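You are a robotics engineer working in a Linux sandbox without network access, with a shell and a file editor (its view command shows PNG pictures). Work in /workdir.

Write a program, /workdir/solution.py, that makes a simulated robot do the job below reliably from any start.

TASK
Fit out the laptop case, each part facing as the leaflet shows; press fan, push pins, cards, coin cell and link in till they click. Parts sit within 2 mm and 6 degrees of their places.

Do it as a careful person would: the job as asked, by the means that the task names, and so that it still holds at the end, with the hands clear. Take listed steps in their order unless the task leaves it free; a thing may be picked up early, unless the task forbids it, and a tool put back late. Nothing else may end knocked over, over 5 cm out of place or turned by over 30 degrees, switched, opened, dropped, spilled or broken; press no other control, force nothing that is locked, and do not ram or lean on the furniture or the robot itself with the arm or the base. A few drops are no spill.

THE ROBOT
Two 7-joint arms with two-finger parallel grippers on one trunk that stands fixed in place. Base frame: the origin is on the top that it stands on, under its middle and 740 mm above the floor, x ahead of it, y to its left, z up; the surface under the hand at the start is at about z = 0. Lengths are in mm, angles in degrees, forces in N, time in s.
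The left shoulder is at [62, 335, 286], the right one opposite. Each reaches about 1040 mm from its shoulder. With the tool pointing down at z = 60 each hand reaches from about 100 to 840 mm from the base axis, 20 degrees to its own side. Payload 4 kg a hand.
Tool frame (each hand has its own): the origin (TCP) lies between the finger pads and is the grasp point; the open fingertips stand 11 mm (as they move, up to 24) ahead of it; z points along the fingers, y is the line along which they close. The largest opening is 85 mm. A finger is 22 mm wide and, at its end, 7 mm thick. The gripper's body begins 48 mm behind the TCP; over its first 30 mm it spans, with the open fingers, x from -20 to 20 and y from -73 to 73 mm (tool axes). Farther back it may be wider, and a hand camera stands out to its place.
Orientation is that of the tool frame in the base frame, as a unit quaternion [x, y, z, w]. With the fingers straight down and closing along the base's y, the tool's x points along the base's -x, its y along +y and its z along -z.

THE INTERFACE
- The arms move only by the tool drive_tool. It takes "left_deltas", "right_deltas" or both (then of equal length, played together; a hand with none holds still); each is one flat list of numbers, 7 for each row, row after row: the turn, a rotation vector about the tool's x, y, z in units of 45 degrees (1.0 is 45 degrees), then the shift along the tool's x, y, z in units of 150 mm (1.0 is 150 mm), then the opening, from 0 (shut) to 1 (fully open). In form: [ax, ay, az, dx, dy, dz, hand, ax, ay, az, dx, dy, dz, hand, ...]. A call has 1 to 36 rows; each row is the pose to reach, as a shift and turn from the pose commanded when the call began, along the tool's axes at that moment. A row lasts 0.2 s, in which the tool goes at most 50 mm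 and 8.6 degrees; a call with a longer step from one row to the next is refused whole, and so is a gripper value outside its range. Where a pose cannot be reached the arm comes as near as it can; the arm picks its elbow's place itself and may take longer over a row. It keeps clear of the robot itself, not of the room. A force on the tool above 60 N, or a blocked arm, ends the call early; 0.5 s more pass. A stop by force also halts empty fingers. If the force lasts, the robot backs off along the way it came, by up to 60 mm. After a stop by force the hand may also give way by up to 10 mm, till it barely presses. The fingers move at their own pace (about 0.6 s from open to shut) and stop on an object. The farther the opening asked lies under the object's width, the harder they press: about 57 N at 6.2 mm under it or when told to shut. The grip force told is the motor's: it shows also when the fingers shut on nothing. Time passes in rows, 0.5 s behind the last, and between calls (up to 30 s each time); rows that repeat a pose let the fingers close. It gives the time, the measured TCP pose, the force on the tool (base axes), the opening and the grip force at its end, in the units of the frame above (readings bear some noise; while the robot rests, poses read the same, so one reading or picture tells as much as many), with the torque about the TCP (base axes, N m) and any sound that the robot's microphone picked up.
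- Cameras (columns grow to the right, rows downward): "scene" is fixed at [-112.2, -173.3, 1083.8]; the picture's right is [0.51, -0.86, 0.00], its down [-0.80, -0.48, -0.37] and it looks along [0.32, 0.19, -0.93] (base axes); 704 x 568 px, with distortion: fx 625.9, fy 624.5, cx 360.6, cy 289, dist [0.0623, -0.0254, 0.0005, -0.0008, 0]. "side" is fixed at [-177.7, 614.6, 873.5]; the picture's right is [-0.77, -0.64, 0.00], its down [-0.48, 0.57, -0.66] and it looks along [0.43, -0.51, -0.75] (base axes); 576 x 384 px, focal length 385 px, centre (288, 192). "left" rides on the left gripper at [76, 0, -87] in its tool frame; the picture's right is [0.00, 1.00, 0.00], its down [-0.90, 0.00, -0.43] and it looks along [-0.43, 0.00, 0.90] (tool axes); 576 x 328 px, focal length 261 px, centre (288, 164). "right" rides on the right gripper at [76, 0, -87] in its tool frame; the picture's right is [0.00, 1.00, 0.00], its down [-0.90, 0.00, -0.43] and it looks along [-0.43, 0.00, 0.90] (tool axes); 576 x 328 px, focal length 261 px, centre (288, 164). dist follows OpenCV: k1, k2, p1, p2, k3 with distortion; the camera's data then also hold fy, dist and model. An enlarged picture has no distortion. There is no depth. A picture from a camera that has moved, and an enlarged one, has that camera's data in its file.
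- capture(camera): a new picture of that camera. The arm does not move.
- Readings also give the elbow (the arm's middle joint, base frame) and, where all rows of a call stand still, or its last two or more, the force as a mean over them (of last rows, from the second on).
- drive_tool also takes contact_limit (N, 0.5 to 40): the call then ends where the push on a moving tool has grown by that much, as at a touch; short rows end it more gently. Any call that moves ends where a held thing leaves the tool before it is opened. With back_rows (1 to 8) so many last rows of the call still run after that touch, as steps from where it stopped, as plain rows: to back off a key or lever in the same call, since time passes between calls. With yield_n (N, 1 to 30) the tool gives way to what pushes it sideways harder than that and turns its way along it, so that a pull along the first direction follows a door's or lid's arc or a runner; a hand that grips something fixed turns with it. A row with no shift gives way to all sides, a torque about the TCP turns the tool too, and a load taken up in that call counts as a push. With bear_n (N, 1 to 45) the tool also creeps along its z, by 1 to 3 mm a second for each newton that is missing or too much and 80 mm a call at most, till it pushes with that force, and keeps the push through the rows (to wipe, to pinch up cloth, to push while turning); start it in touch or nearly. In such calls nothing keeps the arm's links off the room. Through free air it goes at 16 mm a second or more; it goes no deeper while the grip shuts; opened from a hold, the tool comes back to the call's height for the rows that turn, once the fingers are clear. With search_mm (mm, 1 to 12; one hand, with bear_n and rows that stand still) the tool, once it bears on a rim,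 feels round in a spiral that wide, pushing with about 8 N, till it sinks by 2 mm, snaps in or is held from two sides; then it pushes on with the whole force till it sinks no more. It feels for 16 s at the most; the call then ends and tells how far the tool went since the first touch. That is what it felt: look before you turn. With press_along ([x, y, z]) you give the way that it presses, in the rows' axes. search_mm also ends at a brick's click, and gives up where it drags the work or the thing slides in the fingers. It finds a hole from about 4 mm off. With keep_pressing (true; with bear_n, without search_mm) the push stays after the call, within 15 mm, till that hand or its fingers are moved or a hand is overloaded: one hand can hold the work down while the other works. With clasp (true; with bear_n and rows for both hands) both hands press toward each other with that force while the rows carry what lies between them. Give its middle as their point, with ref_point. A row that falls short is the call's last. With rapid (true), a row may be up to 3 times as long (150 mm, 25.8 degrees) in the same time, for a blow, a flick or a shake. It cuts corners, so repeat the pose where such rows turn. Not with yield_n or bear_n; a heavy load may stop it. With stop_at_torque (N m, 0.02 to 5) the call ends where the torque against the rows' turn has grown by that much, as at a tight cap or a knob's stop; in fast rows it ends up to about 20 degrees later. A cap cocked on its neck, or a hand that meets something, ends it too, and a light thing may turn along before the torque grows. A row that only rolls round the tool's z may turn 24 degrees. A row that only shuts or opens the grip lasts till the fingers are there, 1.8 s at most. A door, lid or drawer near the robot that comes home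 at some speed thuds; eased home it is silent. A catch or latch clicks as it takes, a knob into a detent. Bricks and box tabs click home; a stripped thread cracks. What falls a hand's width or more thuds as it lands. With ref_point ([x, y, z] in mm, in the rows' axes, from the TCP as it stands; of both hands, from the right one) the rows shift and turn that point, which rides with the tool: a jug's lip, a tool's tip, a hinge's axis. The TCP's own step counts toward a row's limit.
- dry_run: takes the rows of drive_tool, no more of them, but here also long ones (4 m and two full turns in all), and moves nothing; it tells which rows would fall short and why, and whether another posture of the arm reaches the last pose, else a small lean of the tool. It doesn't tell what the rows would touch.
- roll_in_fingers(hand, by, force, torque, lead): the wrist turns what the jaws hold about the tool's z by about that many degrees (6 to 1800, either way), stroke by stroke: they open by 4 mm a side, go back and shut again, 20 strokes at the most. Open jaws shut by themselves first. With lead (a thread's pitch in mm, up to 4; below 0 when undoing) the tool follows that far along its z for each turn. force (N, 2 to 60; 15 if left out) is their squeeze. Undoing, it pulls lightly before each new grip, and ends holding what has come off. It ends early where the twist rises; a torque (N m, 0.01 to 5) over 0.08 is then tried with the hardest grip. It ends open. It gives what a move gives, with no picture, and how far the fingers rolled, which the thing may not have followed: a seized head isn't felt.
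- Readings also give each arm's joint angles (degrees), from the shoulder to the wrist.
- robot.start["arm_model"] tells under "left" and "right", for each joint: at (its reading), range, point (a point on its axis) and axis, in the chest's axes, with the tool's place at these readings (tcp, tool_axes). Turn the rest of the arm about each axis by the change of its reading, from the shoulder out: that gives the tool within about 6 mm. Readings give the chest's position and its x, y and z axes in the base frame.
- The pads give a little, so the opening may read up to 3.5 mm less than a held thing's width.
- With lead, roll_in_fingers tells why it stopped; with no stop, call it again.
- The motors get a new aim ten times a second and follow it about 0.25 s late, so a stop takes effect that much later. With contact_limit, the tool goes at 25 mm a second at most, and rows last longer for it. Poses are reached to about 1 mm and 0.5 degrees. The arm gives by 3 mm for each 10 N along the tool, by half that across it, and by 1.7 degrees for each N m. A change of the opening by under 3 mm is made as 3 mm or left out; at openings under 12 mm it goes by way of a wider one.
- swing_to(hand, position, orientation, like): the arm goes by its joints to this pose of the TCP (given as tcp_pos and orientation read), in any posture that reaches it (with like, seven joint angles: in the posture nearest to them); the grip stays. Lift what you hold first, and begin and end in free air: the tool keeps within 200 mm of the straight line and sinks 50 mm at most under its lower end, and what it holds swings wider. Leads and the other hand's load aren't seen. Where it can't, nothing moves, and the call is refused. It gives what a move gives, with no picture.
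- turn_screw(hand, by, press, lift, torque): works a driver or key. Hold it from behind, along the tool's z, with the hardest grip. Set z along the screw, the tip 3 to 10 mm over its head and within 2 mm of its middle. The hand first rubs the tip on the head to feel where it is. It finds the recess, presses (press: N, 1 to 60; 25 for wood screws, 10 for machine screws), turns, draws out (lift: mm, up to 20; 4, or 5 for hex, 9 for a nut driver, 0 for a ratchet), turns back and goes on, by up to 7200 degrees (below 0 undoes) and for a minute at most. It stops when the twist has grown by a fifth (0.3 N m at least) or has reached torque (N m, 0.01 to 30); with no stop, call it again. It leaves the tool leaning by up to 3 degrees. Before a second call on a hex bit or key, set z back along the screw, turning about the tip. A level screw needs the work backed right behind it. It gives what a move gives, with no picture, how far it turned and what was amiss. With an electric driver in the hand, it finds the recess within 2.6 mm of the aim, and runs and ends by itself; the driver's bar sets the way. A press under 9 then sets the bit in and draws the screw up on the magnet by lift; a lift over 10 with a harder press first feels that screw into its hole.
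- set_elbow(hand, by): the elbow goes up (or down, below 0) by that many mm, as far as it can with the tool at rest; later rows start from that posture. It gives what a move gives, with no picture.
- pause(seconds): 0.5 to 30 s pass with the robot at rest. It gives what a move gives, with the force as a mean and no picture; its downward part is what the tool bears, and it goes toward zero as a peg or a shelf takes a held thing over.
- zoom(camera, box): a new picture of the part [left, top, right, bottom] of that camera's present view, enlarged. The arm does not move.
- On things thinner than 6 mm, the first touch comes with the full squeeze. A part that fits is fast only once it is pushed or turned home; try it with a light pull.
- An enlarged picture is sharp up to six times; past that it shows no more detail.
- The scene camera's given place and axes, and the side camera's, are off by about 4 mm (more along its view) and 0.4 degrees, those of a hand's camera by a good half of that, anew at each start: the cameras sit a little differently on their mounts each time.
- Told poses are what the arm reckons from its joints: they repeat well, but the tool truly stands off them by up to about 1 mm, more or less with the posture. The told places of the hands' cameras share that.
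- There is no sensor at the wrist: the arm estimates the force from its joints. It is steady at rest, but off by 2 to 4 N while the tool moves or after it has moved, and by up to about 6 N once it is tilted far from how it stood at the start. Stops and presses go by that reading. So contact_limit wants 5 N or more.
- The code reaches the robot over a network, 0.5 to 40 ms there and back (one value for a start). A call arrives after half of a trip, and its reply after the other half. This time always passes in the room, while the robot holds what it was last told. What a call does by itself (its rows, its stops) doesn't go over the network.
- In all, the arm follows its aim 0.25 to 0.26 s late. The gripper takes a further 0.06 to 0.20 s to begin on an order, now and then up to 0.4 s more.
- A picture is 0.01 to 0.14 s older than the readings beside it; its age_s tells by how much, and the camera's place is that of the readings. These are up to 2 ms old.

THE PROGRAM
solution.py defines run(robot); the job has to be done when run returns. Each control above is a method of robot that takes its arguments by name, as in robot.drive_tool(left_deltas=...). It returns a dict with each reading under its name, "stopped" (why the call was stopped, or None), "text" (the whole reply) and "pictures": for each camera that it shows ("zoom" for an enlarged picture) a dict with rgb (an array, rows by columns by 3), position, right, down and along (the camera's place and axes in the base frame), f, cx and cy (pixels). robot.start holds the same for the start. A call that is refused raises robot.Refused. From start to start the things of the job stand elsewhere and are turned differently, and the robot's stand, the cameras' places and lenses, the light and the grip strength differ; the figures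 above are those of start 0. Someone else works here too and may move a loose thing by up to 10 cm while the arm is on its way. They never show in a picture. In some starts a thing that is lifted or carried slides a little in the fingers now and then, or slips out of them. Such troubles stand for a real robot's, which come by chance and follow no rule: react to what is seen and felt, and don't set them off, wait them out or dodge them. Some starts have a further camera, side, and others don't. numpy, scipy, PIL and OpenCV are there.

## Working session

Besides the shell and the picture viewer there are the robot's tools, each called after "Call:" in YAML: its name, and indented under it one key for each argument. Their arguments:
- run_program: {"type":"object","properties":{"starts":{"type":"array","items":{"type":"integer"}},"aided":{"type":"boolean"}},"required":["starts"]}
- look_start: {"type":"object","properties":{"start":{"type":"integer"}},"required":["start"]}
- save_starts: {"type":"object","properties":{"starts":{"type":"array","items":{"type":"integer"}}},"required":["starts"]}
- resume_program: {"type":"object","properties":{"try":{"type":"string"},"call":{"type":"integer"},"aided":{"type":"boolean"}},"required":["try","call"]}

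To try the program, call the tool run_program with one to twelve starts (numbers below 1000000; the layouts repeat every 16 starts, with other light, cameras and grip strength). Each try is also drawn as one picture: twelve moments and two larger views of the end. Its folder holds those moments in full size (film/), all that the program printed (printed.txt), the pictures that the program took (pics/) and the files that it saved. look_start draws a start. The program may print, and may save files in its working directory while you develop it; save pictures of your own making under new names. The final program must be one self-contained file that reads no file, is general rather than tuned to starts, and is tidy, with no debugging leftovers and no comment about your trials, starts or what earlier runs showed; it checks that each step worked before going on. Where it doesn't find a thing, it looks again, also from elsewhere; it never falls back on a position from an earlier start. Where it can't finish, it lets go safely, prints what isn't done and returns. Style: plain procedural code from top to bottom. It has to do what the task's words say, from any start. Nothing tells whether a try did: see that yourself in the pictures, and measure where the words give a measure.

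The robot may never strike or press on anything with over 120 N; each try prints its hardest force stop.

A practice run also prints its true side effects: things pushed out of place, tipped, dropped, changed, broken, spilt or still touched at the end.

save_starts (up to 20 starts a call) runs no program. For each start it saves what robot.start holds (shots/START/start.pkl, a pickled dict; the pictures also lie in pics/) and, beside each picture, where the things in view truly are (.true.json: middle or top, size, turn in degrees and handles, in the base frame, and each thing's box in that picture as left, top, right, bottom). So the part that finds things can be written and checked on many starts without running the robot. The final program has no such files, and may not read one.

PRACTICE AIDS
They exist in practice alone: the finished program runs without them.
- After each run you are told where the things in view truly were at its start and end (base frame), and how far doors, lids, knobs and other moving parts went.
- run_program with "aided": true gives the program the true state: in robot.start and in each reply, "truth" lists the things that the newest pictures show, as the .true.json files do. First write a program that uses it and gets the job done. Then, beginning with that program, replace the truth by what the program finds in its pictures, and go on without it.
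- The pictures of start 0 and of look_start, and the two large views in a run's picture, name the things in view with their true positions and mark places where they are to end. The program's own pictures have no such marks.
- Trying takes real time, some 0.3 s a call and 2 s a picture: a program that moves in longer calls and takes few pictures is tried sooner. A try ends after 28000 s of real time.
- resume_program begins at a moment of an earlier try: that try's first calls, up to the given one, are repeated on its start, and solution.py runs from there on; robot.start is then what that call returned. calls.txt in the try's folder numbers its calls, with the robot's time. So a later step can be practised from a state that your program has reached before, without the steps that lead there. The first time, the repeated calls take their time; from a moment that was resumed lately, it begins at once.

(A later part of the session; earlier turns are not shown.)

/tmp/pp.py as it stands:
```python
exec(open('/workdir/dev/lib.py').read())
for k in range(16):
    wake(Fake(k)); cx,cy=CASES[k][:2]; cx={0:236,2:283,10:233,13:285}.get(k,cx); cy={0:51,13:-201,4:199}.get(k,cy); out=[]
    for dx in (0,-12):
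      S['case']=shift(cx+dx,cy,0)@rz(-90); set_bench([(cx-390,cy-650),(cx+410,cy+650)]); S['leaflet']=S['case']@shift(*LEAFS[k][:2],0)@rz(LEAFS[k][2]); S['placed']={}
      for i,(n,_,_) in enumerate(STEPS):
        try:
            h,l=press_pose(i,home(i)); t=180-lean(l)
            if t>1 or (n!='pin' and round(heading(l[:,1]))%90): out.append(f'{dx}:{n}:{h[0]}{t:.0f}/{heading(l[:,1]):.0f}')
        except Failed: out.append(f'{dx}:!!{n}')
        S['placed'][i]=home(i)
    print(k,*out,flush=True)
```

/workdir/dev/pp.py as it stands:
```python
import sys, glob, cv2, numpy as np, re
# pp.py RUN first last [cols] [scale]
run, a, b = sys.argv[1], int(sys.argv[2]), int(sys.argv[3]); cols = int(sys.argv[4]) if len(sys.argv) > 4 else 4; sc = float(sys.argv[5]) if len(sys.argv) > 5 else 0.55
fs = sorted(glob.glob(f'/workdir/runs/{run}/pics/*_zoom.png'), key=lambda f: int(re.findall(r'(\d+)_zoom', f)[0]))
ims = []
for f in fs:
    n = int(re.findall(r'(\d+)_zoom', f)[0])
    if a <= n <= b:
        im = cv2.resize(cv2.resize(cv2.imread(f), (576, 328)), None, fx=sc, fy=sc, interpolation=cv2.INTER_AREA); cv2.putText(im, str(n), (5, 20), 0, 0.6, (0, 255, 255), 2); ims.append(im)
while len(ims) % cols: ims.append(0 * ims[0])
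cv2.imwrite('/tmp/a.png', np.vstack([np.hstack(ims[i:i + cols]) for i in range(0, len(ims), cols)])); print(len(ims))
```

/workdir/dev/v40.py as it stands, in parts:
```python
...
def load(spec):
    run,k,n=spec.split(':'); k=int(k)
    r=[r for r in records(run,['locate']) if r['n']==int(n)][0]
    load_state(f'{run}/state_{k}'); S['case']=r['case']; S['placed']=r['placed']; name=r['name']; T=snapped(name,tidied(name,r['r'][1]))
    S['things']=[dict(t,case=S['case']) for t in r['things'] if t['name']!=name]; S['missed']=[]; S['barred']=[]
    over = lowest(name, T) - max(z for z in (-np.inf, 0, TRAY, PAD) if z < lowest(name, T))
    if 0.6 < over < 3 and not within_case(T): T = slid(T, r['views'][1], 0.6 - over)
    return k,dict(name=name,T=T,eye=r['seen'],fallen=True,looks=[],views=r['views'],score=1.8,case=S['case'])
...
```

View /tmp/a.png

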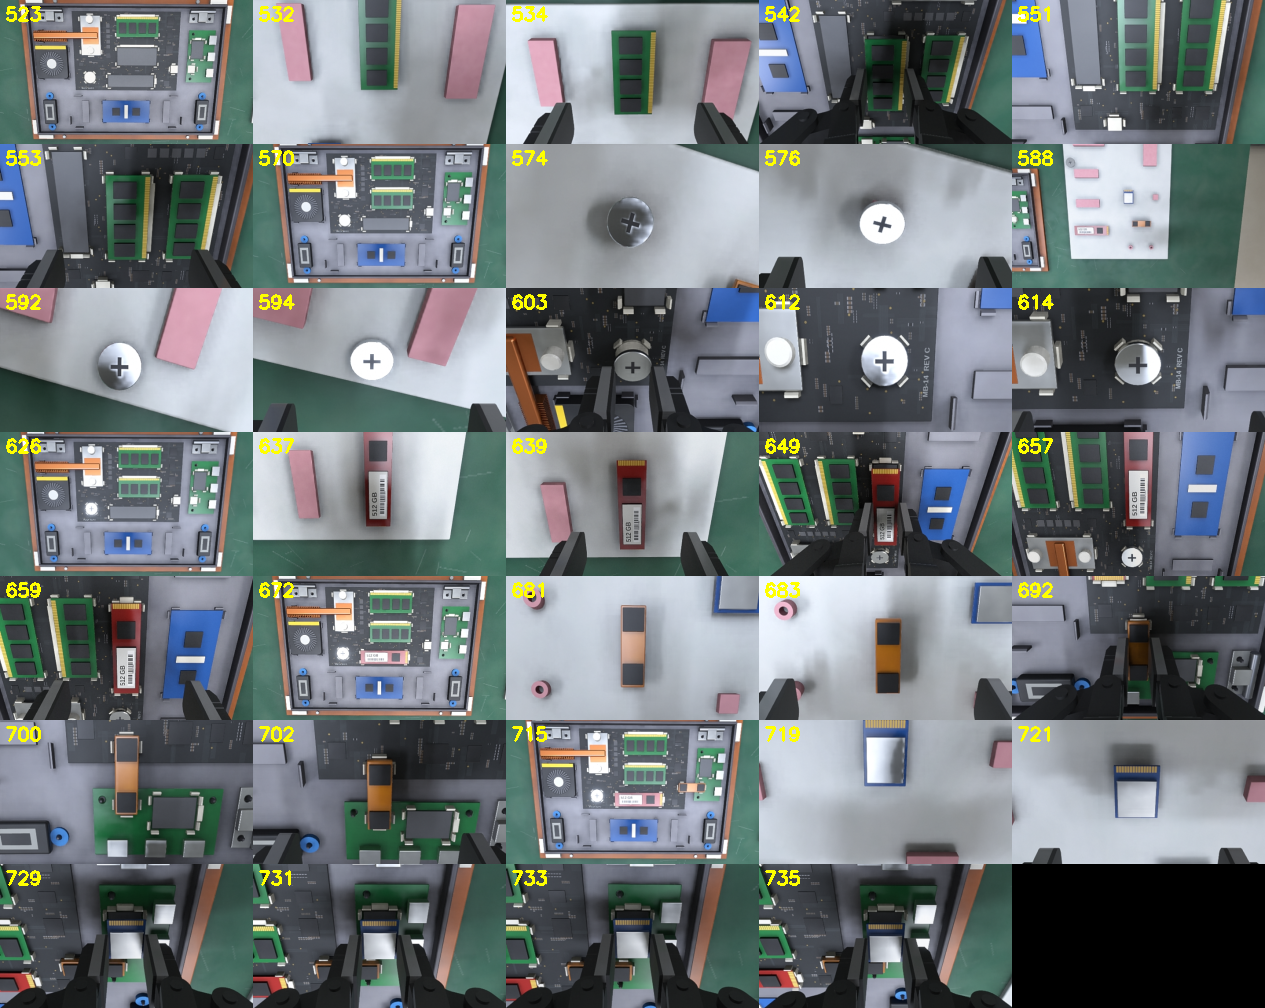

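```bash
cd /workdir && python3 dev/pp.py 047_start306 729 745 2 1.0; for n in 729 731 733 735; do cat runs/047_start306/pics/${n}_zoom.json; echo; done
```

```text
6
{"position": [411.2, -119.8, 127.5], "right": [-0.0006, -1.0, -0.0023], "down": [-0.8337, -0.0008, 0.5524], "along": [-0.5524, 0.0023, -0.8336], "f": 480.1, "cx": 277.9, "cy": 113.1, "age_s": 0.105}
{"position": [402.8, -117.9, 134.8], "right": [-0.0008, -1.0, 0.0058], "down": [-0.873, 0.0035, 0.4878], "along": [-0.4878, -0.0047, -0.873], "f": 478.9, "cx": 278.5, "cy": 114.4, "age_s": 0.105}
{"position": [397.8, -116.7, 138.6], "right": [0.0085, -0.9999, 0.0103], "down": [-0.8963, -0.0029, 0.4436], "along": [-0.4435, -0.013, -0.8962], "f": 480.6, "cx": 278.5, "cy": 111.8, "age_s": 0.104}
{"position": [416.0, -117.8, 123.2], "right": [0.0021, -1.0, 0.0049], "down": [-0.7947, 0.0013, 0.607], "along": [-0.607, -0.0052, -0.7947], "f": 476.8, "cx": 278.5, "cy": 121.7, "age_s": 0.093}
```

View /tmp/a.png

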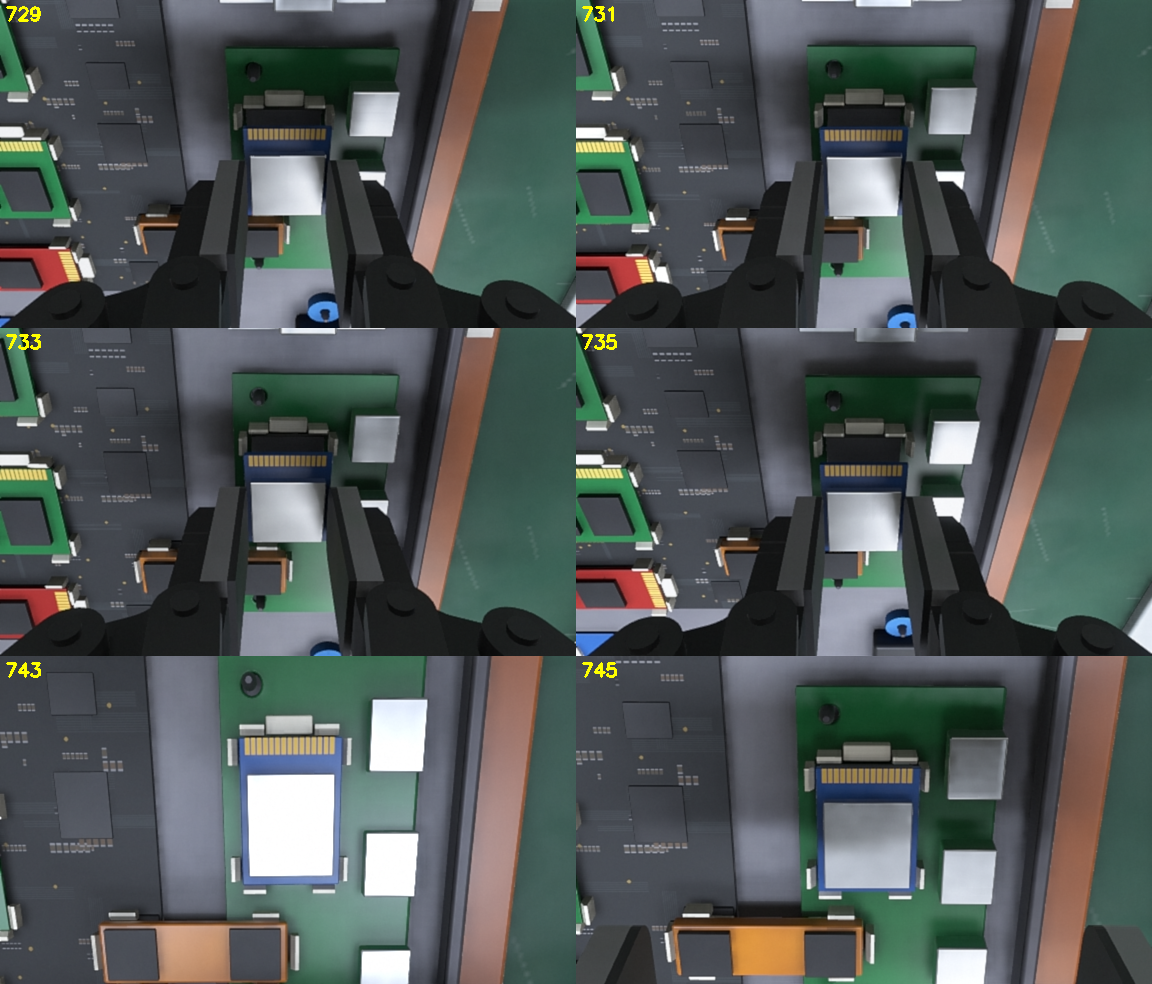

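```bash
cd /workdir && cat src/*.py > solution.py && python3 -c "import solution" && cp solution.py dev/final_4.py
```

```text
(no output)
```

Call:
run_program:
  starts: [309,310,311,312,313,314]

```text
start 309: the program ran to its end; ended at 1345 s after 806 calls; force stops 0; side effects: none; picture: runs/048_start309/film.png
truly, at the start (base frame, mm): blue touchpad board middle [346.0, -514.0, 15.0], turned -91.0 degrees; long battery pack middle [342.0, 146.0, 16.0], turned -92.0 degrees; laptop speaker middle [149.0, 244.0, 18.0], turned -92.0 degrees; lid hinge middle [172.0, 93.0, 18.0], turned -92.0 degrees; laptop speaker middle [148.0, 188.0, 18.0], turned -92.0 degrees; lid hinge middle [118.0, 95.0, 18.0], turned -92.0 degrees; copper heat sink middle [256.0, 193.0, 16.0], turned -92.0 degrees; green port board middle [322.0, -648.0, 17.0], turned -91.0 degrees; cooling fan middle [252.0, 73.0, 18.0], turned -92.0 degrees; push pin middle [532.0, -433.0, 6.0], turned 109.0 degrees; push pin middle [490.0, -386.0, 6.0], turned 110.0 degrees; green memory module middle [277.0, -506.0, 15.0], turned -91.0 degrees; green memory module middle [213.0, -505.0, 15.0], turned 89.0 degrees; red storage card middle [151.0, -510.0, 15.0], turned -91.0 degrees; coin cell middle [225.0, -661.0, 15.0], turned -91.0 degrees; radio card middle [226.0, -599.0, 15.0], turned -91.0 degrees
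truly, at the end (base frame, mm): blue touchpad board middle [219.0, -201.0, 13.0], turned -90.0 degrees; long battery pack middle [219.0, -207.0, 18.0], turned -90.0 degrees; laptop speaker middle [220.0, -67.0, 16.0], turned -90.0 degrees; lid hinge middle [377.0, -323.0, 16.0], turned -89.0 degrees; laptop speaker middle [220.0, -335.0, 16.0], turned -90.0 degrees; lid hinge middle [377.0, -79.0, 16.0], turned -90.0 degrees; copper heat sink middle [345.0, -104.0, 17.0], turned -90.0 degrees; green port board middle [313.0, -325.0, 17.0], turned -90.0 degrees; cooling fan middle [303.0, -76.0, 16.0], turned -90.0 degrees; push pin middle [368.0, -142.0, 21.0], turned 94.0 degrees; push pin middle [322.0, -142.0, 21.0], turned 103.0 degrees; green memory module middle [359.0, -218.0, 17.0], turned -90.0 degrees; green memory module middle [313.0, -218.0, 17.0], turned -90.0 degrees; red storage card middle [273.0, -208.0, 17.0], turned -90.0 degrees; coin cell middle [279.0, -138.0, 17.0], turned -98.0 degrees; radio card middle [324.0, -318.0, 19.0], turned -90.0 degrees
all parts are in

start 310: the program ran to its end; ended at 1455 s after 814 calls; force stops 0; side effects: none; picture: runs/048_start310/film.png
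truly, at the start (base frame, mm): blue touchpad board middle [491.0, -192.0, 15.0], turned -91.0 degrees; long battery pack middle [415.0, 454.0, 16.0], turned -94.0 degrees; laptop speaker middle [226.0, 559.0, 18.0], turned -94.0 degrees; lid hinge middle [243.0, 407.0, 18.0], turned -94.0 degrees; laptop speaker middle [222.0, 503.0, 18.0], turned -94.0 degrees; lid hinge middle [189.0, 411.0, 18.0], turned -94.0 degrees; copper heat sink middle [330.0, 504.0, 16.0], turned -94.0 degrees; green port board middle [465.0, -326.0, 17.0], turned -91.0 degrees; cooling fan middle [322.0, 384.0, 18.0], turned -94.0 degrees; push pin middle [464.0, -415.0, 6.0], turned -111.0 degrees; push pin middle [231.0, -288.0, 12.0], turned -165.0 degrees; green memory module middle [422.0, -183.0, 15.0], turned -91.0 degrees; green memory module middle [358.0, -182.0, 15.0], turned 89.0 degrees; red storage card middle [296.0, -186.0, 15.0], turned -91.0 degrees; coin cell middle [369.0, -338.0, 15.0], turned -91.0 degrees; radio card middle [370.0, -276.0, 15.0], turned -91.0 degrees
truly, at the end (base frame, mm): blue touchpad board middle [219.0, 100.0, 13.0], turned -90.0 degrees; long battery pack middle [219.0, 93.0, 18.0], turned -90.0 degrees; laptop speaker middle [220.0, -34.0, 16.0], turned -90.0 degrees; lid hinge middle [377.0, 222.0, 16.0], turned -90.0 degrees; laptop speaker middle [220.0, 234.0, 16.0], turned -90.0 degrees; lid hinge middle [377.0, -22.0, 16.0], turned -90.0 degrees; copper heat sink middle [345.0, 196.0, 17.0], turned -90.0 degrees; green port board middle [313.0, -25.0, 17.0], turned -90.0 degrees; cooling fan middle [303.0, 224.0, 16.0], turned -90.0 degrees; push pin middle [368.0, 158.0, 21.0], turned -176.0 degrees; push pin middle [322.0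, 158.0, 21.0], turned -106.0 degrees; green memory module middle [313.0, 82.0, 17.0], turned -90.0 degrees; green memory module middle [359.0, 82.0, 17.0], turned -90.0 degrees; red storage card middle [273.0, 92.0, 17.0], turned -90.0 degrees; coin cell middle [279.0, 162.0, 17.0], turned -90.0 degrees; radio card middle [324.0, -18.0, 19.0], turned -90.0 degrees
trying again: the part cannot be lined up
all parts are in

start 311: the program ran to its end; ended at 1365 s after 780 calls; force stops 0; side effects: none; picture: runs/048_start311/film.png
truly, at the start (base frame, mm): blue touchpad board middle [438.0, -171.0, 15.0], turned -92.0 degrees; long battery pack middle [391.0, 414.0, 16.0], turned -90.0 degrees; laptop speaker middle [195.0, 505.0, 18.0], turned -90.0 degrees; lid hinge middle [223.0, 355.0, 18.0], turned -90.0 degrees; laptop speaker middle [195.0, 449.0, 18.0], turned -90.0 degrees; lid hinge middle [169.0, 355.0, 18.0], turned -90.0 degrees; copper heat sink middle [129.0, 622.0, 6.0], turned -166.0 degrees; green port board middle [409.0, -304.0, 17.0], turned -92.0 degrees; cooling fan middle [303.0, 337.0, 18.0], turned -90.0 degrees; push pin middle [329.0, -414.0, 6.0], turned -141.0 degrees; push pin middle [119.0, -160.0, 6.0], turned -30.0 degrees; green memory module middle [369.0, -160.0, 15.0], turned -92.0 degrees; green memory module middle [305.0, -158.0, 15.0], turned 88.0 degrees; red storage card middle [243.0, -161.0, 15.0], turned -92.0 degrees; coin cell middle [313.0, -314.0, 15.0], turned -92.0 degrees; radio card middle [315.0, -252.0, 15.0], turned -92.0 degrees
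truly, at the end (base frame, mm): blue touchpad board middle [219.0, 100.0, 13.0], turned -90.0 degrees; long battery pack middle [219.0, 95.0, 19.0], turned -90.0 degrees; laptop speaker middle [220.0, -34.0, 16.0], turned -90.0 degrees; lid hinge middle [377.0, -22.0, 16.0], turned -91.0 degrees; laptop speaker middle [219.0, 234.0, 16.0], turned -90.0 degrees; lid hinge middle [376.0, 222.0, 16.0], turned -90.0 degrees; copper heat sink middle [345.0, 196.0, 17.0], turned -90.0 degrees; green port board middle [314.0, -25.0, 17.0], turned -90.0 degrees; cooling fan middle [303.0, 224.0, 16.0], turned -90.0 degrees; push pin middle [368.0, 158.0, 21.0], turned 177.0 degrees; push pin middle [322.0, 158.0, 21.0], turned -92.0 degrees; green memory module middle [313.0, 82.0, 17.0], turned -90.0 degrees; green memory module middle [359.0, 82.0, 17.0], turned -90.0 degrees; red storage card middle [273.0, 92.0, 17.0], turned -90.0 degrees; coin cell middle [279.0, 162.0, 17.0], turned -91.0 degrees; radio card middle [325.0, -18.0, 19.0], turned -92.0 degrees
all parts are in

start 312: the program ran to its end; ended at 1379 s after 776 calls; force stops 0; side effects: none; picture: runs/048_start312/film.png
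truly, at the start (base frame, mm): blue touchpad board middle [411.0, -555.0, 15.0], turned -111.0 degrees; long battery pack middle [430.0, 159.0, 16.0], turned -98.0 degrees; laptop speaker middle [250.0, 279.0, 18.0], turned -98.0 degrees; lid hinge middle [255.0, 127.0, 18.0], turned -98.0 degrees; laptop speaker middle [241.0, 224.0, 18.0], turned -98.0 degrees; lid hinge middle [201.0, 135.0, 18.0], turned -98.0 degrees; copper heat sink middle [357.0, 247.0, 16.0], turned -89.0 degrees; green port board middle [342.0, -671.0, 17.0], turned -111.0 degrees; cooling fan middle [332.0, 97.0, 18.0], turned -98.0 degrees; push pin middle [576.0, -640.0, 6.0], turned -122.0 degrees; push pin middle [174.0, -648.0, 12.0], turned 98.0 degrees; green memory module middle [350.0, -522.0, 15.0], turned -111.0 degrees; green memory module middle [290.0, -499.0, 15.0], turned 69.0 degrees; red storage card middle [230.0, -483.0, 15.0], turned -111.0 degrees; coin cell middle [247.0, -650.0, 15.0], turned -111.0 degrees; radio card middle [270.0, -592.0, 15.0], turned -111.0 degrees
truly, at the end (base frame, mm): blue touchpad board middle [219.0, -201.0, 13.0], turned -90.0 degrees; long battery pack middle [219.0, -207.0, 19.0], turned -90.0 degrees; laptop speaker middle [219.0, -335.0, 16.0], turned -90.0 degrees; lid hinge middle [377.0, -78.0, 16.0], turned -90.0 degrees; laptop speaker middle [220.0, -67.0, 16.0], turned -90.0 degrees; lid hinge middle [377.0, -322.0, 16.0], turned -89.0 degrees; copper heat sink middle [345.0, -105.0, 17.0], turned -90.0 degrees; green port board middle [313.0, -325.0, 17.0], turned -90.0 degrees; cooling fan middle [303.0, -76.0, 16.0], turned -90.0 degrees; push pin middle [368.0, -142.0, 21.0], turned 102.0 degrees; green memory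 module middle [359.0, -218.0, 17.0], turned -90.0 degrees; green memory module middle [313.0, -218.0, 17.0], turned -90.0 degrees; red storage card middle [273.0, -208.0, 17.0], turned -90.0 degrees; coin cell middle [279.0, -138.0, 17.0], turned -90.0 degrees; radio card middle [324.0, -318.0, 19.0], turned -90.0 degrees; orange link connector middle [293.0, -296.0, 20.0], turned -90.0 degrees
trying again: stopped on the way up
trying again: the part slipped out
trying again: stopped on the way
all parts are in

start 313: the program ran to its end; ended at 1282 s after 750 calls; force stops 0; side effects: none; picture: runs/048_start313/film.png
truly, at the start (base frame, mm): blue touchpad board middle [368.0, -44.0, 15.0], turned -79.0 degrees; long battery pack middle [422.0, 588.0, 16.0], turned -78.0 degrees; laptop speaker middle [212.0, 639.0, 18.0], turned -78.0 degrees; lid hinge middle [269.0, 498.0, 18.0], turned -78.0 degrees; laptop speaker middle [223.0, 584.0, 18.0], turned -78.0 degrees; lid hinge middle [216.0, 487.0, 18.0], turned -78.0 degrees; copper heat sink middle [327.0, 614.0, 16.0], turned -78.0 degrees; green port board middle [370.0, -180.0, 17.0], turned -79.0 degrees; cooling fan middle [351.0, 496.0, 18.0], turned -78.0 degrees; push pin middle [494.0, -264.0, 6.0], turned 19.0 degrees; push pin middle [207.0, -344.0, 6.0], turned -146.0 degrees; green memory module middle [299.0, -49.0, 15.0], turned -79.0 degrees; green memory module middle [236.0, -61.0, 15.0], turned 101.0 degrees; red storage card middle [176.0, -78.0, 15.0], turned -79.0 degrees; coin cell middle [278.0, -212.0, 15.0], turned -79.0 degrees; radio card middle [267.0, -151.0, 15.0], turned -79.0 degrees
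truly, at the end (base frame, mm): long battery pack middle [218.0, 194.0, 18.0], turned -90.0 degrees; laptop speaker middle [219.0, 66.0, 16.0], turned -90.0 degrees; lid hinge middle [376.0, 78.0, 16.0], turned -90.0 degrees; laptop speaker middle [219.0, 334.0, 16.0], turned -90.0 degrees; lid hinge middle [376.0, 322.0, 16.0], turned -90.0 degrees; copper heat sink middle [344.0, 295.0, 17.0], turned -90.0 degrees; green port board middle [312.0, 75.0, 17.0], turned -90.0 degrees; cooling fan middle [303.0, 324.0, 16.0], turned -90.0 degrees; push pin middle [368.0, 258.0, 21.0], turned -150.0 degrees; push pin middle [322.0, 258.0, 21.0], turned -55.0 degrees; green memory module middle [313.0, 182.0, 17.0], turned -90.0 degrees; green memory module middle [359.0, 182.0, 17.0], turned -90.0 degrees; red storage card middle [273.0, 192.0, 17.0], turned -90.0 degrees; coin cell middle [279.0, 262.0, 17.0], turned -90.0 degrees; radio card middle [323.0, 82.0, 19.0], turned -89.0 degrees; orange link connector middle [293.0, 104.0, 20.0], turned -90.0 degrees
trying again: the grip did not take
all parts are in

start 314: the program ran to its end; ended at 1525 s after 823 calls; force stops 0; side effects: none; picture: runs/048_start314/film.png
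truly, at the start (base frame, mm): blue touchpad board middle [432.0, -144.0, 15.0], turned -104.0 degrees; long battery pack middle [352.0, 562.0, 16.0], turned -99.0 degrees; laptop speaker middle [173.0, 683.0, 18.0], turned -99.0 degrees; lid hinge middle [177.0, 530.0, 18.0], turned -99.0 degrees; laptop speaker middle [164.0, 628.0, 18.0], turned -99.0 degrees; lid hinge middle [123.0, 539.0, 18.0], turned -99.0 degrees; copper heat sink middle [507.0, 533.0, 6.0], turned 81.0 degrees; green port board middle [377.0, -268.0, 17.0], turned -104.0 degrees; cooling fan middle [254.0, 500.0, 18.0], turned -99.0 degrees; green memory module middle [368.0, -119.0, 15.0], turned -104.0 degrees; green memory module middle [306.0, -103.0, 15.0], turned 76.0 degrees; red storage card middle [244.0, -93.0, 15.0], turned -104.0 degrees; coin cell middle [280.0, -257.0, 15.0], turned -104.0 degrees; radio card middle [296.0, -197.0, 15.0], turned -104.0 degrees; orange link connector middle [230.0, -212.0, 16.0], turned -104.0 degrees; leaflet middle [531.0, 234.0, 133.0], turned -88.0 degrees
truly, at the end (base frame, mm): blue touchpad board middle [169.0, 200.0, 13.0], turned -90.0 degrees; long battery pack middle [168.0, 194.0, 19.0], turned -90.0 degrees; laptop speaker middle [169.0, 66.0, 16.0], turned -90.0 degrees; lid hinge middle [326.0, 78.0, 16.0], turned -90.0 degrees; laptop speaker middle [169.0, 334.0, 16.0], turned -90.0 degrees; lid hinge middle [326.0, 322.0, 16.0], turned -90.0 degrees; copper heat sink middle [294.0, 296.0, 17.0], turned -90.0 degrees; green port board middle [262.0, 75.0, 17.0], turned -90.0 degrees; cooling fan middle [253.0, 324.0, 16.0], turned -90.0 degrees; push pin middle [272.0, 258.0, 21.0], turned -71.0 degrees; push pin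 middle [318.0, 258.0, 21.0], turned 104.0 degrees; green memory module middle [263.0, 182.0, 17.0], turned -90.0 degrees; green memory module middle [309.0, 182.0, 17.0], turned -90.0 degrees; red storage card middle [223.0, 192.0, 17.0], turned -90.0 degrees; coin cell middle [229.0, 262.0, 17.0], turned -91.0 degrees; radio card middle [273.0, 82.0, 19.0], turned -91.0 degrees
all parts are in
```

```bash
cd /workdir && cat > dev/ends.py <<'EOF'
import sys, glob, cv2, json, numpy as np, re
rows = []
for run in sys.argv[1:]:
    fs = sorted(glob.glob(f'/workdir/runs/{run}/pics/*_zoom.png'), key=lambda f: int(re.findall(r'(\d+)_zoom', f)[0]))
    fs = [f for f in fs if abs(json.load(open(f[:-3] + 'json'))['position'][2] - 290) < 3][-2:]
    im = np.hstack([cv2.imread(f) for f in fs]); cv2.putText(im, run, (5, 20), 0, 0.6, (0, 255, 255), 2); rows.append(cv2.resize(im, None, fx=0.75, fy=0.75, interpolation=cv2.INTER_AREA))
while len(rows) % 2: rows.append(0 * rows[0])
cv2.imwrite('/tmp/a.png', np.vstack([np.hstack(rows[i:i + 2]) for i in range(0, len(rows), 2)]))
EOF
python3 dev/ends.py 048_start309 048_start310 048_start311 048_start312 048_start313 048_start314
```

```text
(no output)
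```

View /tmp/a.png

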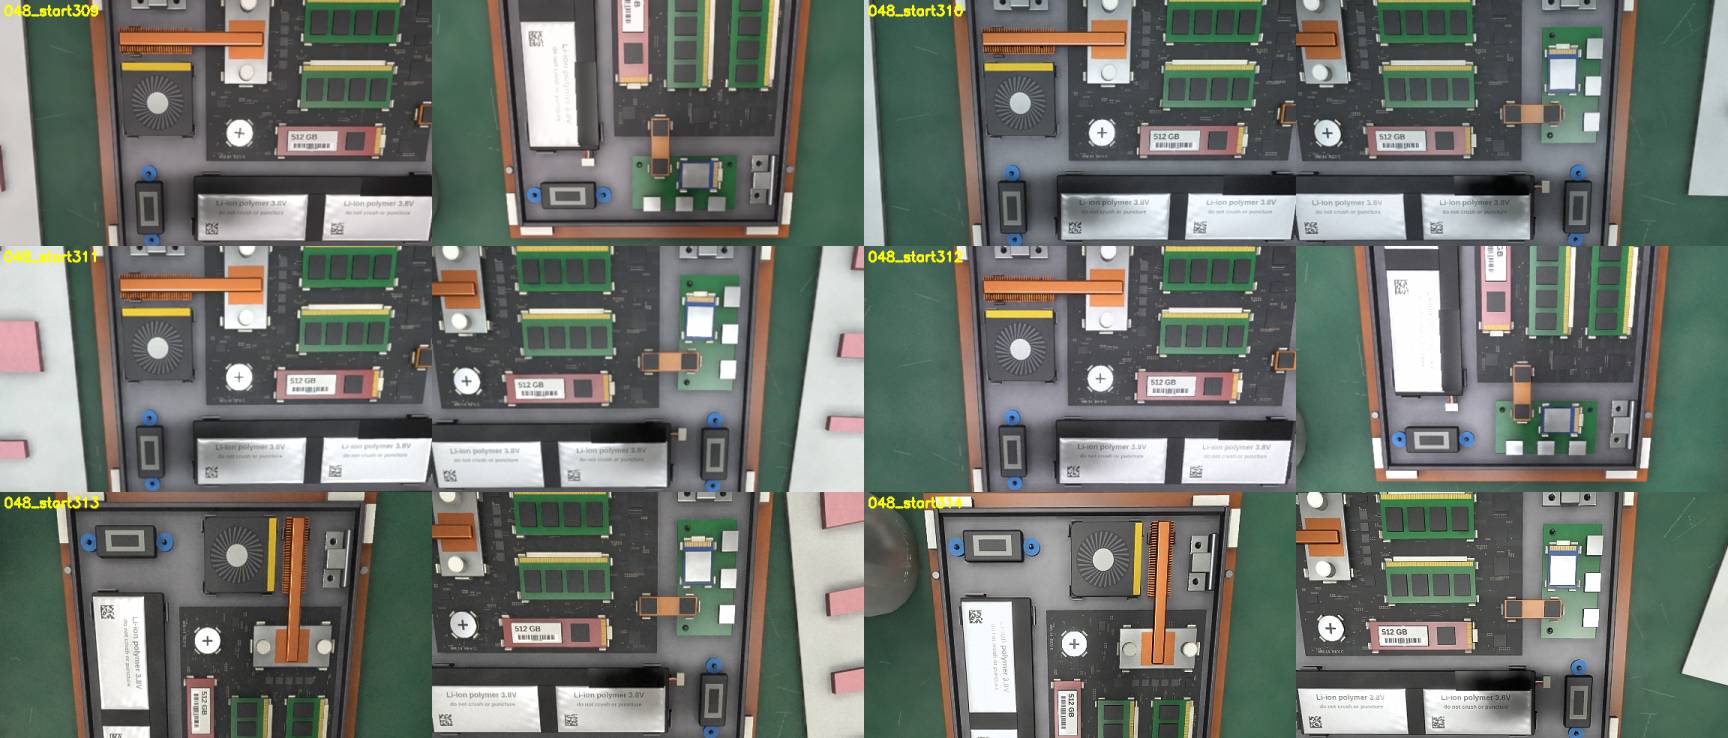

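Call:
run_program:
  starts: [315,316,317,318,319]

```text
start 315: the program ran to its end; ended at 1680 s after 908 calls; force stops 0; side effects: none; picture: runs/049_start315/film.png
truly, at the start (base frame, mm): blue touchpad board middle [464.0, -242.0, 15.0], turned -90.0 degrees; long battery pack middle [397.0, 443.0, 16.0], turned -81.0 degrees; laptop speaker middle [189.0, 501.0, 18.0], turned -81.0 degrees; lid hinge middle [240.0, 358.0, 18.0], turned -81.0 degrees; laptop speaker middle [198.0, 446.0, 18.0], turned -81.0 degrees; lid hinge middle [187.0, 349.0, 18.0], turned -81.0 degrees; copper heat sink middle [303.0, 472.0, 16.0], turned -81.0 degrees; green port board middle [442.0, -376.0, 17.0], turned -90.0 degrees; cooling fan middle [323.0, 353.0, 18.0], turned -81.0 degrees; push pin middle [43.0, -212.0, 6.0], turned -59.0 degrees; push pin middle [296.0, -302.0, 12.0], turned 6.0 degrees; green memory module middle [395.0, -234.0, 15.0], turned -90.0 degrees; green memory module middle [331.0, -235.0, 15.0], turned 90.0 degrees; red storage card middle [269.0, -241.0, 15.0], turned -90.0 degrees; coin cell middle [346.0, -391.0, 15.0], turned -90.0 degrees; radio card middle [346.0, -329.0, 15.0], turned -90.0 degrees
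truly, at the end (base frame, mm): blue touchpad board middle [170.0, 50.0, 13.0], turned -90.0 degrees; long battery pack middle [169.0, 43.0, 18.0], turned -90.0 degrees; laptop speaker middle [170.0, -84.0, 16.0], turned -90.0 degrees; lid hinge middle [327.0, 172.0, 16.0], turned -90.0 degrees; laptop speaker middle [170.0, 184.0, 16.0], turned -90.0 degrees; lid hinge middle [327.0, -72.0, 16.0], turned -90.0 degrees; copper heat sink middle [296.0, 146.0, 17.0], turned -90.0 degrees; green port board middle [264.0, -75.0, 17.0], turned -90.0 degrees; cooling fan middle [253.0, 174.0, 16.0], turned -90.0 degrees; push pin middle [272.0, 108.0, 21.0], turned -124.0 degrees; push pin middle [318.0, 108.0, 21.0], turned -146.0 degrees; green memory module middle [263.0, 32.0, 17.0], turned -90.0 degrees; green memory module middle [309.0, 32.0, 17.0], turned -90.0 degrees; red storage card middle [223.0, 42.0, 17.0], turned -90.0 degrees; coin cell middle [229.0, 112.0, 17.0], turned -91.0 degrees; radio card middle [275.0, -68.0, 19.0], turned -90.0 degrees
trying again: stopped on the way
trying again: the grip did not take
all parts are in

start 316: the program ran to its end; ended at 1270 s after 780 calls; force stops 0; side effects: none; picture: runs/049_start316/film.png
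truly, at the start (base frame, mm): blue touchpad board middle [401.0, -183.0, 15.0], turned -86.0 degrees; long battery pack middle [433.0, 430.0, 16.0], turned -90.0 degrees; laptop speaker middle [237.0, 522.0, 18.0], turned -90.0 degrees; lid hinge middle [265.0, 372.0, 18.0], turned -90.0 degrees; laptop speaker middle [237.0, 466.0, 18.0], turned -90.0 degrees; lid hinge middle [211.0, 372.0, 18.0], turned -90.0 degrees; copper heat sink middle [143.0, 599.0, 6.0], turned -17.0 degrees; green port board middle [388.0, -319.0, 17.0], turned -86.0 degrees; cooling fan middle [345.0, 354.0, 18.0], turned -90.0 degrees; push pin middle [439.0, -13.0, 6.0], turned -32.0 degrees; push pin middle [139.0, -32.0, 6.0], turned -9.0 degrees; green memory module middle [332.0, -180.0, 15.0], turned -86.0 degrees; green memory module middle [268.0, -185.0, 15.0], turned 94.0 degrees; red storage card middle [206.0, -195.0, 15.0], turned -86.0 degrees; coin cell middle [293.0, -340.0, 15.0], turned -86.0 degrees; radio card middle [289.0, -278.0, 15.0], turned -86.0 degrees
truly, at the end (base frame, mm): blue touchpad board middle [218.0, 100.0, 13.0], turned -90.0 degrees; long battery pack middle [218.0, 93.0, 18.0], turned -90.0 degrees; laptop speaker middle [219.0, -35.0, 16.0], turned -90.0 degrees; lid hinge middle [376.0, 221.0, 16.0], turned -90.0 degrees; laptop speaker middle [219.0, 233.0, 16.0], turned -90.0 degrees; lid hinge middle [376.0, -22.0, 16.0], turned -90.0 degrees; copper heat sink middle [345.0, 196.0, 17.0], turned -90.0 degrees; green port board middle [313.0, -25.0, 17.0], turned -90.0 degrees; cooling fan middle [303.0, 224.0, 16.0], turned -90.0 degrees; push pin middle [368.0, 158.0, 21.0], turned 172.0 degrees; push pin middle [322.0, 158.0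, 21.0], turned -162.0 degrees; green memory module middle [359.0, 82.0, 17.0], turned -90.0 degrees; green memory module middle [313.0, 82.0, 17.0], turned -90.0 degrees; red storage card middle [273.0, 92.0, 17.0], turned -90.0 degrees; coin cell middle [279.0, 162.0, 17.0], turned -84.0 degrees; radio card middle [324.0, -18.0, 19.0], turned -90.0 degrees
all parts are in

start 317: the program ran to its end; ended at 1385 s after 761 calls; force stops 0; side effects: none; picture: runs/049_start317/film.png
truly, at the start (base frame, mm): blue touchpad board middle [440.0, -468.0, 15.0], turned -90.0 degrees; long battery pack middle [337.0, 125.0, 16.0], turned -95.0 degrees; laptop speaker middle [150.0, 235.0, 18.0], turned -95.0 degrees; lid hinge middle [164.0, 83.0, 18.0], turned -95.0 degrees; laptop speaker middle [145.0, 179.0, 18.0], turned -95.0 degrees; lid hinge middle [110.0, 88.0, 18.0], turned -95.0 degrees; copper heat sink middle [253.0, 177.0, 16.0], turned -95.0 degrees; green port board middle [417.0, -602.0, 17.0], turned -90.0 degrees; cooling fan middle [242.0, 57.0, 18.0], turned -95.0 degrees; push pin middle [121.0, -580.0, 6.0], turned -86.0 degrees; push pin middle [439.0, -713.0, 6.0], turned -7.0 degrees; green memory module middle [371.0, -460.0, 15.0], turned -90.0 degrees; green memory module middle [307.0, -460.0, 15.0], turned 90.0 degrees; red storage card middle [245.0, -466.0, 15.0], turned -90.0 degrees; coin cell middle [321.0, -616.0, 15.0], turned -90.0 degrees; radio card middle [321.0, -554.0, 15.0], turned -90.0 degrees
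truly, at the end (base frame, mm): blue touchpad board middle [220.0, -199.0, 13.0], turned -90.0 degrees; long battery pack middle [220.0, -206.0, 18.0], turned -90.0 degrees; laptop speaker middle [220.0, -334.0, 16.0], turned -90.0 degrees; lid hinge middle [377.0, -321.0, 16.0], turned -89.0 degrees; laptop speaker middle [219.0, -65.0, 16.0], turned -90.0 degrees; lid hinge middle [377.0, -77.0, 16.0], turned -90.0 degrees; copper heat sink middle [346.0, -104.0, 17.0], turned -90.0 degrees; green port board middle [314.0, -325.0, 17.0], turned -90.0 degrees; cooling fan middle [303.0, -76.0, 16.0], turned -90.0 degrees; push pin middle [322.0, -142.0, 21.0], turned -103.0 degrees; green memory module middle [359.0, -218.0, 17.0], turned -90.0 degrees; green memory module middle [313.0, -218.0, 17.0], turned -90.0 degrees; red storage card middle [273.0, -208.0, 17.0], turned -90.0 degrees; coin cell middle [279.0, -138.0, 17.0], turned -90.0 degrees; radio card middle [325.0, -318.0, 19.0], turned -91.0 degrees; orange link connector middle [293.0, -296.0, 20.0], turned -90.0 degrees
trying again: the grip did not take
all parts are in

start 318: the program ran to its end; ended at 1467 s after 821 calls; force stops 0; side effects: none; picture: runs/049_start318/film.png
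truly, at the start (base frame, mm): blue touchpad board middle [433.0, -39.0, 15.0], turned -91.0 degrees; long battery pack middle [391.0, 574.0, 16.0], turned -78.0 degrees; laptop speaker middle [180.0, 622.0, 18.0], turned -78.0 degrees; lid hinge middle [239.0, 482.0, 18.0], turned -78.0 degrees; laptop speaker middle [192.0, 568.0, 18.0], turned -78.0 degrees; lid hinge middle [186.0, 470.0, 18.0], turned -78.0 degrees; copper heat sink middle [296.0, 598.0, 16.0], turned -78.0 degrees; green port board middle [408.0, -173.0, 17.0], turned -91.0 degrees; cooling fan middle [321.0, 481.0, 18.0], turned -78.0 degrees; push pin middle [210.0, -193.0, 12.0], turned -117.0 degrees; push pin middle [125.0, -37.0, 6.0], turned 20.0 degrees; green memory module middle [364.0, -30.0, 15.0], turned -91.0 degrees; green memory module middle [300.0, -29.0, 15.0], turned 89.0 degrees; red storage card middle [238.0, -35.0, 15.0], turned -91.0 degrees; coin cell middle [312.0, -185.0, 15.0], turned -91.0 degrees; radio card middle [313.0, -123.0, 15.0], turned -91.0 degrees
truly, at the end (base frame, mm): blue touchpad board middle [220.0, 200.0, 13.0], turned -90.0 degrees; long battery pack middle [220.0, 194.0, 19.0], turned -90.0 degrees; laptop speaker middle [220.0, 334.0, 16.0], turned -90.0 degrees; lid hinge middle [377.0, 78.0, 16.0], turned -90.0 degrees; laptop speaker middle [220.0, 66.0, 16.0], turned -90.0 degrees; lid hinge middle [377.0, 322.0, 16.0], turned -91.0 degrees; copper heat sink middle [346.0, 296.0, 17.0], turned -90.0 degrees; green port board middle [314.0, 76.0, 17.0], turned -90.0 degrees; cooling fan middle [303.0, 324.0, 16.0], turned -90.0 degrees; push pin middle [322.0, 258.0, 21.0], turned -91.0 degrees; push pin middle [368.0, 258.0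, 21.0], turned -133.0 degrees; green memory module middle [313.0, 182.0, 17.0], turned -90.0 degrees; green memory module middle [359.0, 182.0, 17.0], turned -90.0 degrees; red storage card middle [273.0, 192.0, 17.0], turned -90.0 degrees; coin cell middle [279.0, 262.0, 17.0], turned -90.0 degrees; radio card middle [325.0, 83.0, 19.0], turned -90.0 degrees
trying again: the part did not go into its seat
all parts are in

start 319: the program ran to its end; ended at 1253 s after 717 calls; force stops 0; side effects: none; picture: runs/049_start319/film.png
truly, at the start (base frame, mm): blue touchpad board middle [370.0, -529.0, 15.0], turned -96.0 degrees; long battery pack middle [475.0, 159.0, 16.0], turned -93.0 degrees; laptop speaker middle [285.0, 262.0, 18.0], turned -93.0 degrees; lid hinge middle [303.0, 111.0, 18.0], turned -93.0 degrees; laptop speaker middle [281.0, 206.0, 18.0], turned -93.0 degrees; lid hinge middle [249.0, 114.0, 18.0], turned -93.0 degrees; copper heat sink middle [390.0, 208.0, 16.0], turned -93.0 degrees; green port board middle [332.0, -659.0, 17.0], turned -96.0 degrees; cooling fan middle [383.0, 88.0, 18.0], turned -93.0 degrees; push pin middle [340.0, -404.0, 6.0], turned 81.0 degrees; push pin middle [521.0, -555.0, 6.0], turned 103.0 degrees; green memory module middle [303.0, -513.0, 15.0], turned -96.0 degrees; green memory module middle [239.0, -506.0, 15.0], turned 84.0 degrees; red storage card middle [177.0, -505.0, 15.0], turned -96.0 degrees; coin cell middle [235.0, -662.0, 15.0], turned -96.0 degrees; radio card middle [242.0, -601.0, 15.0], turned -96.0 degrees
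truly, at the end (base frame, mm): long battery pack middle [219.0, -206.0, 19.0], turned -90.0 degrees; laptop speaker middle [220.0, -334.0, 16.0], turned -90.0 degrees; lid hinge middle [377.0, -77.0, 16.0], turned -90.0 degrees; laptop speaker middle [220.0, -65.0, 16.0], turned -90.0 degrees; lid hinge middle [377.0, -321.0, 16.0], turned -90.0 degrees; copper heat sink middle [346.0, -104.0, 17.0], turned -90.0 degrees; green port board middle [314.0, -325.0, 17.0], turned -90.0 degrees; cooling fan middle [303.0, -76.0, 16.0], turned -90.0 degrees; push pin middle [322.0, -142.0, 21.0], turned -104.0 degrees; push pin middle [368.0, -142.0, 21.0], turned 105.0 degrees; green memory module middle [359.0, -218.0, 17.0], turned -90.0 degrees; green memory module middle [313.0, -218.0, 17.0], turned -90.0 degrees; red storage card middle [273.0, -208.0, 17.0], turned -90.0 degrees; coin cell middle [279.0, -138.0, 17.0], turned -90.0 degrees; radio card middle [325.0, -318.0, 19.0], turned -90.0 degrees; orange link connector middle [293.0, -296.0, 20.0], turned -90.0 degrees
all parts are in
```

```bash
cd /workdir && python3 dev/ends.py 049_start315 049_start316 049_start317 049_start318 049_start319; cp /tmp/a.png /tmp/b.png; for s in 048_start310 048_start312 048_start313 049_start315 049_start317 049_start318; do echo $s; ls runs/$s/pics | grep zoom.png | sed 's/_zoom.png//' | sort -n | wc -l; done
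```

```text
048_start310
143
048_start312
144
048_start313
135
049_start315
166
049_start317
136
049_start318
148
```

View /tmp/b.png

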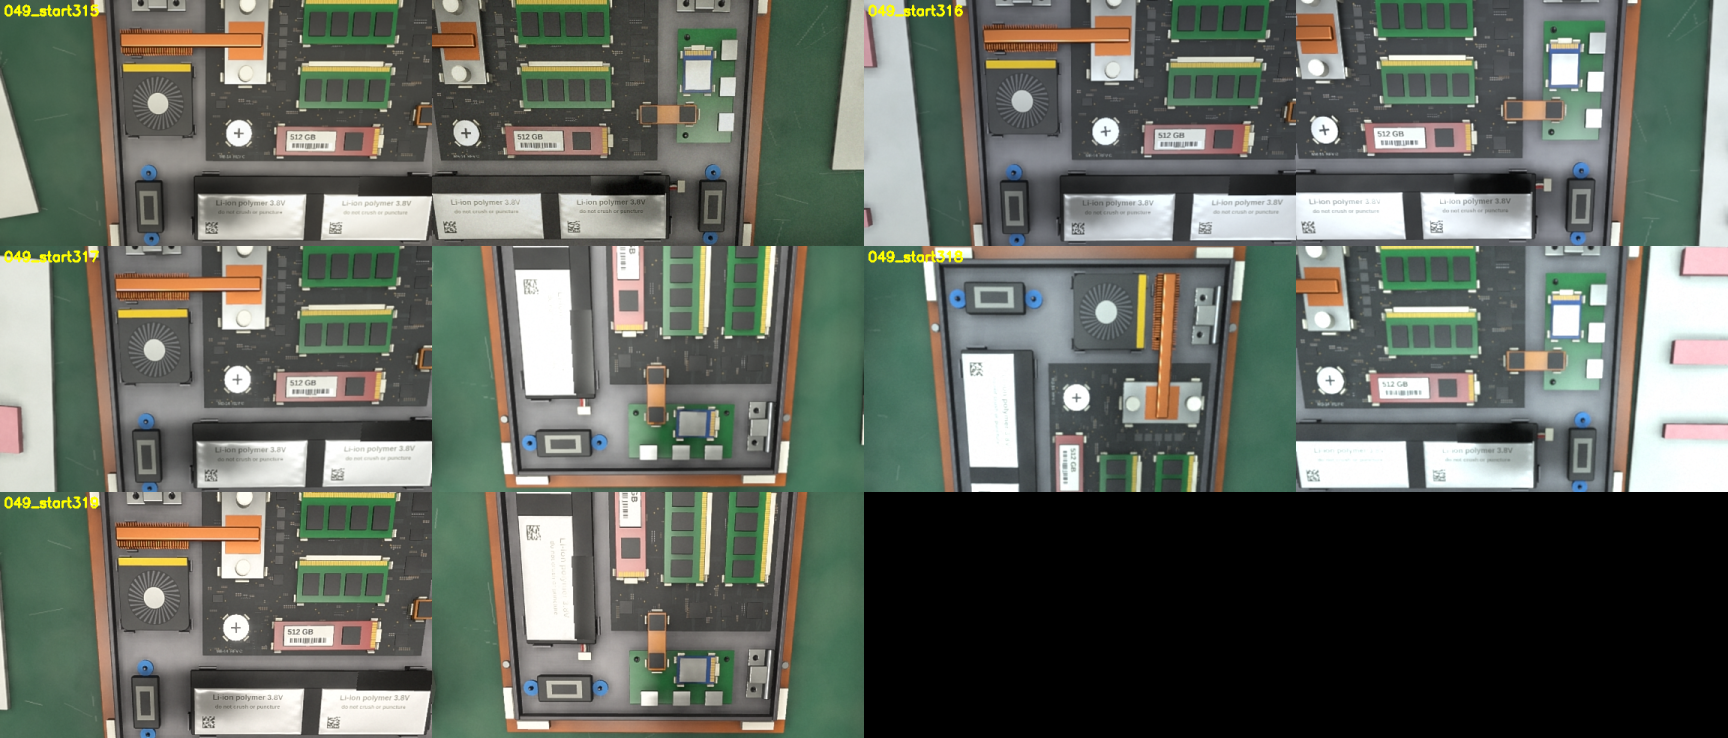

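```bash
cd /workdir && python3 dev/pp.py 048_start312 85 830 10 0.3; cp /tmp/a.png /tmp/b.png; python3 dev/pp.py 049_start315 85 970 10 0.3
```

```text
130
150
```

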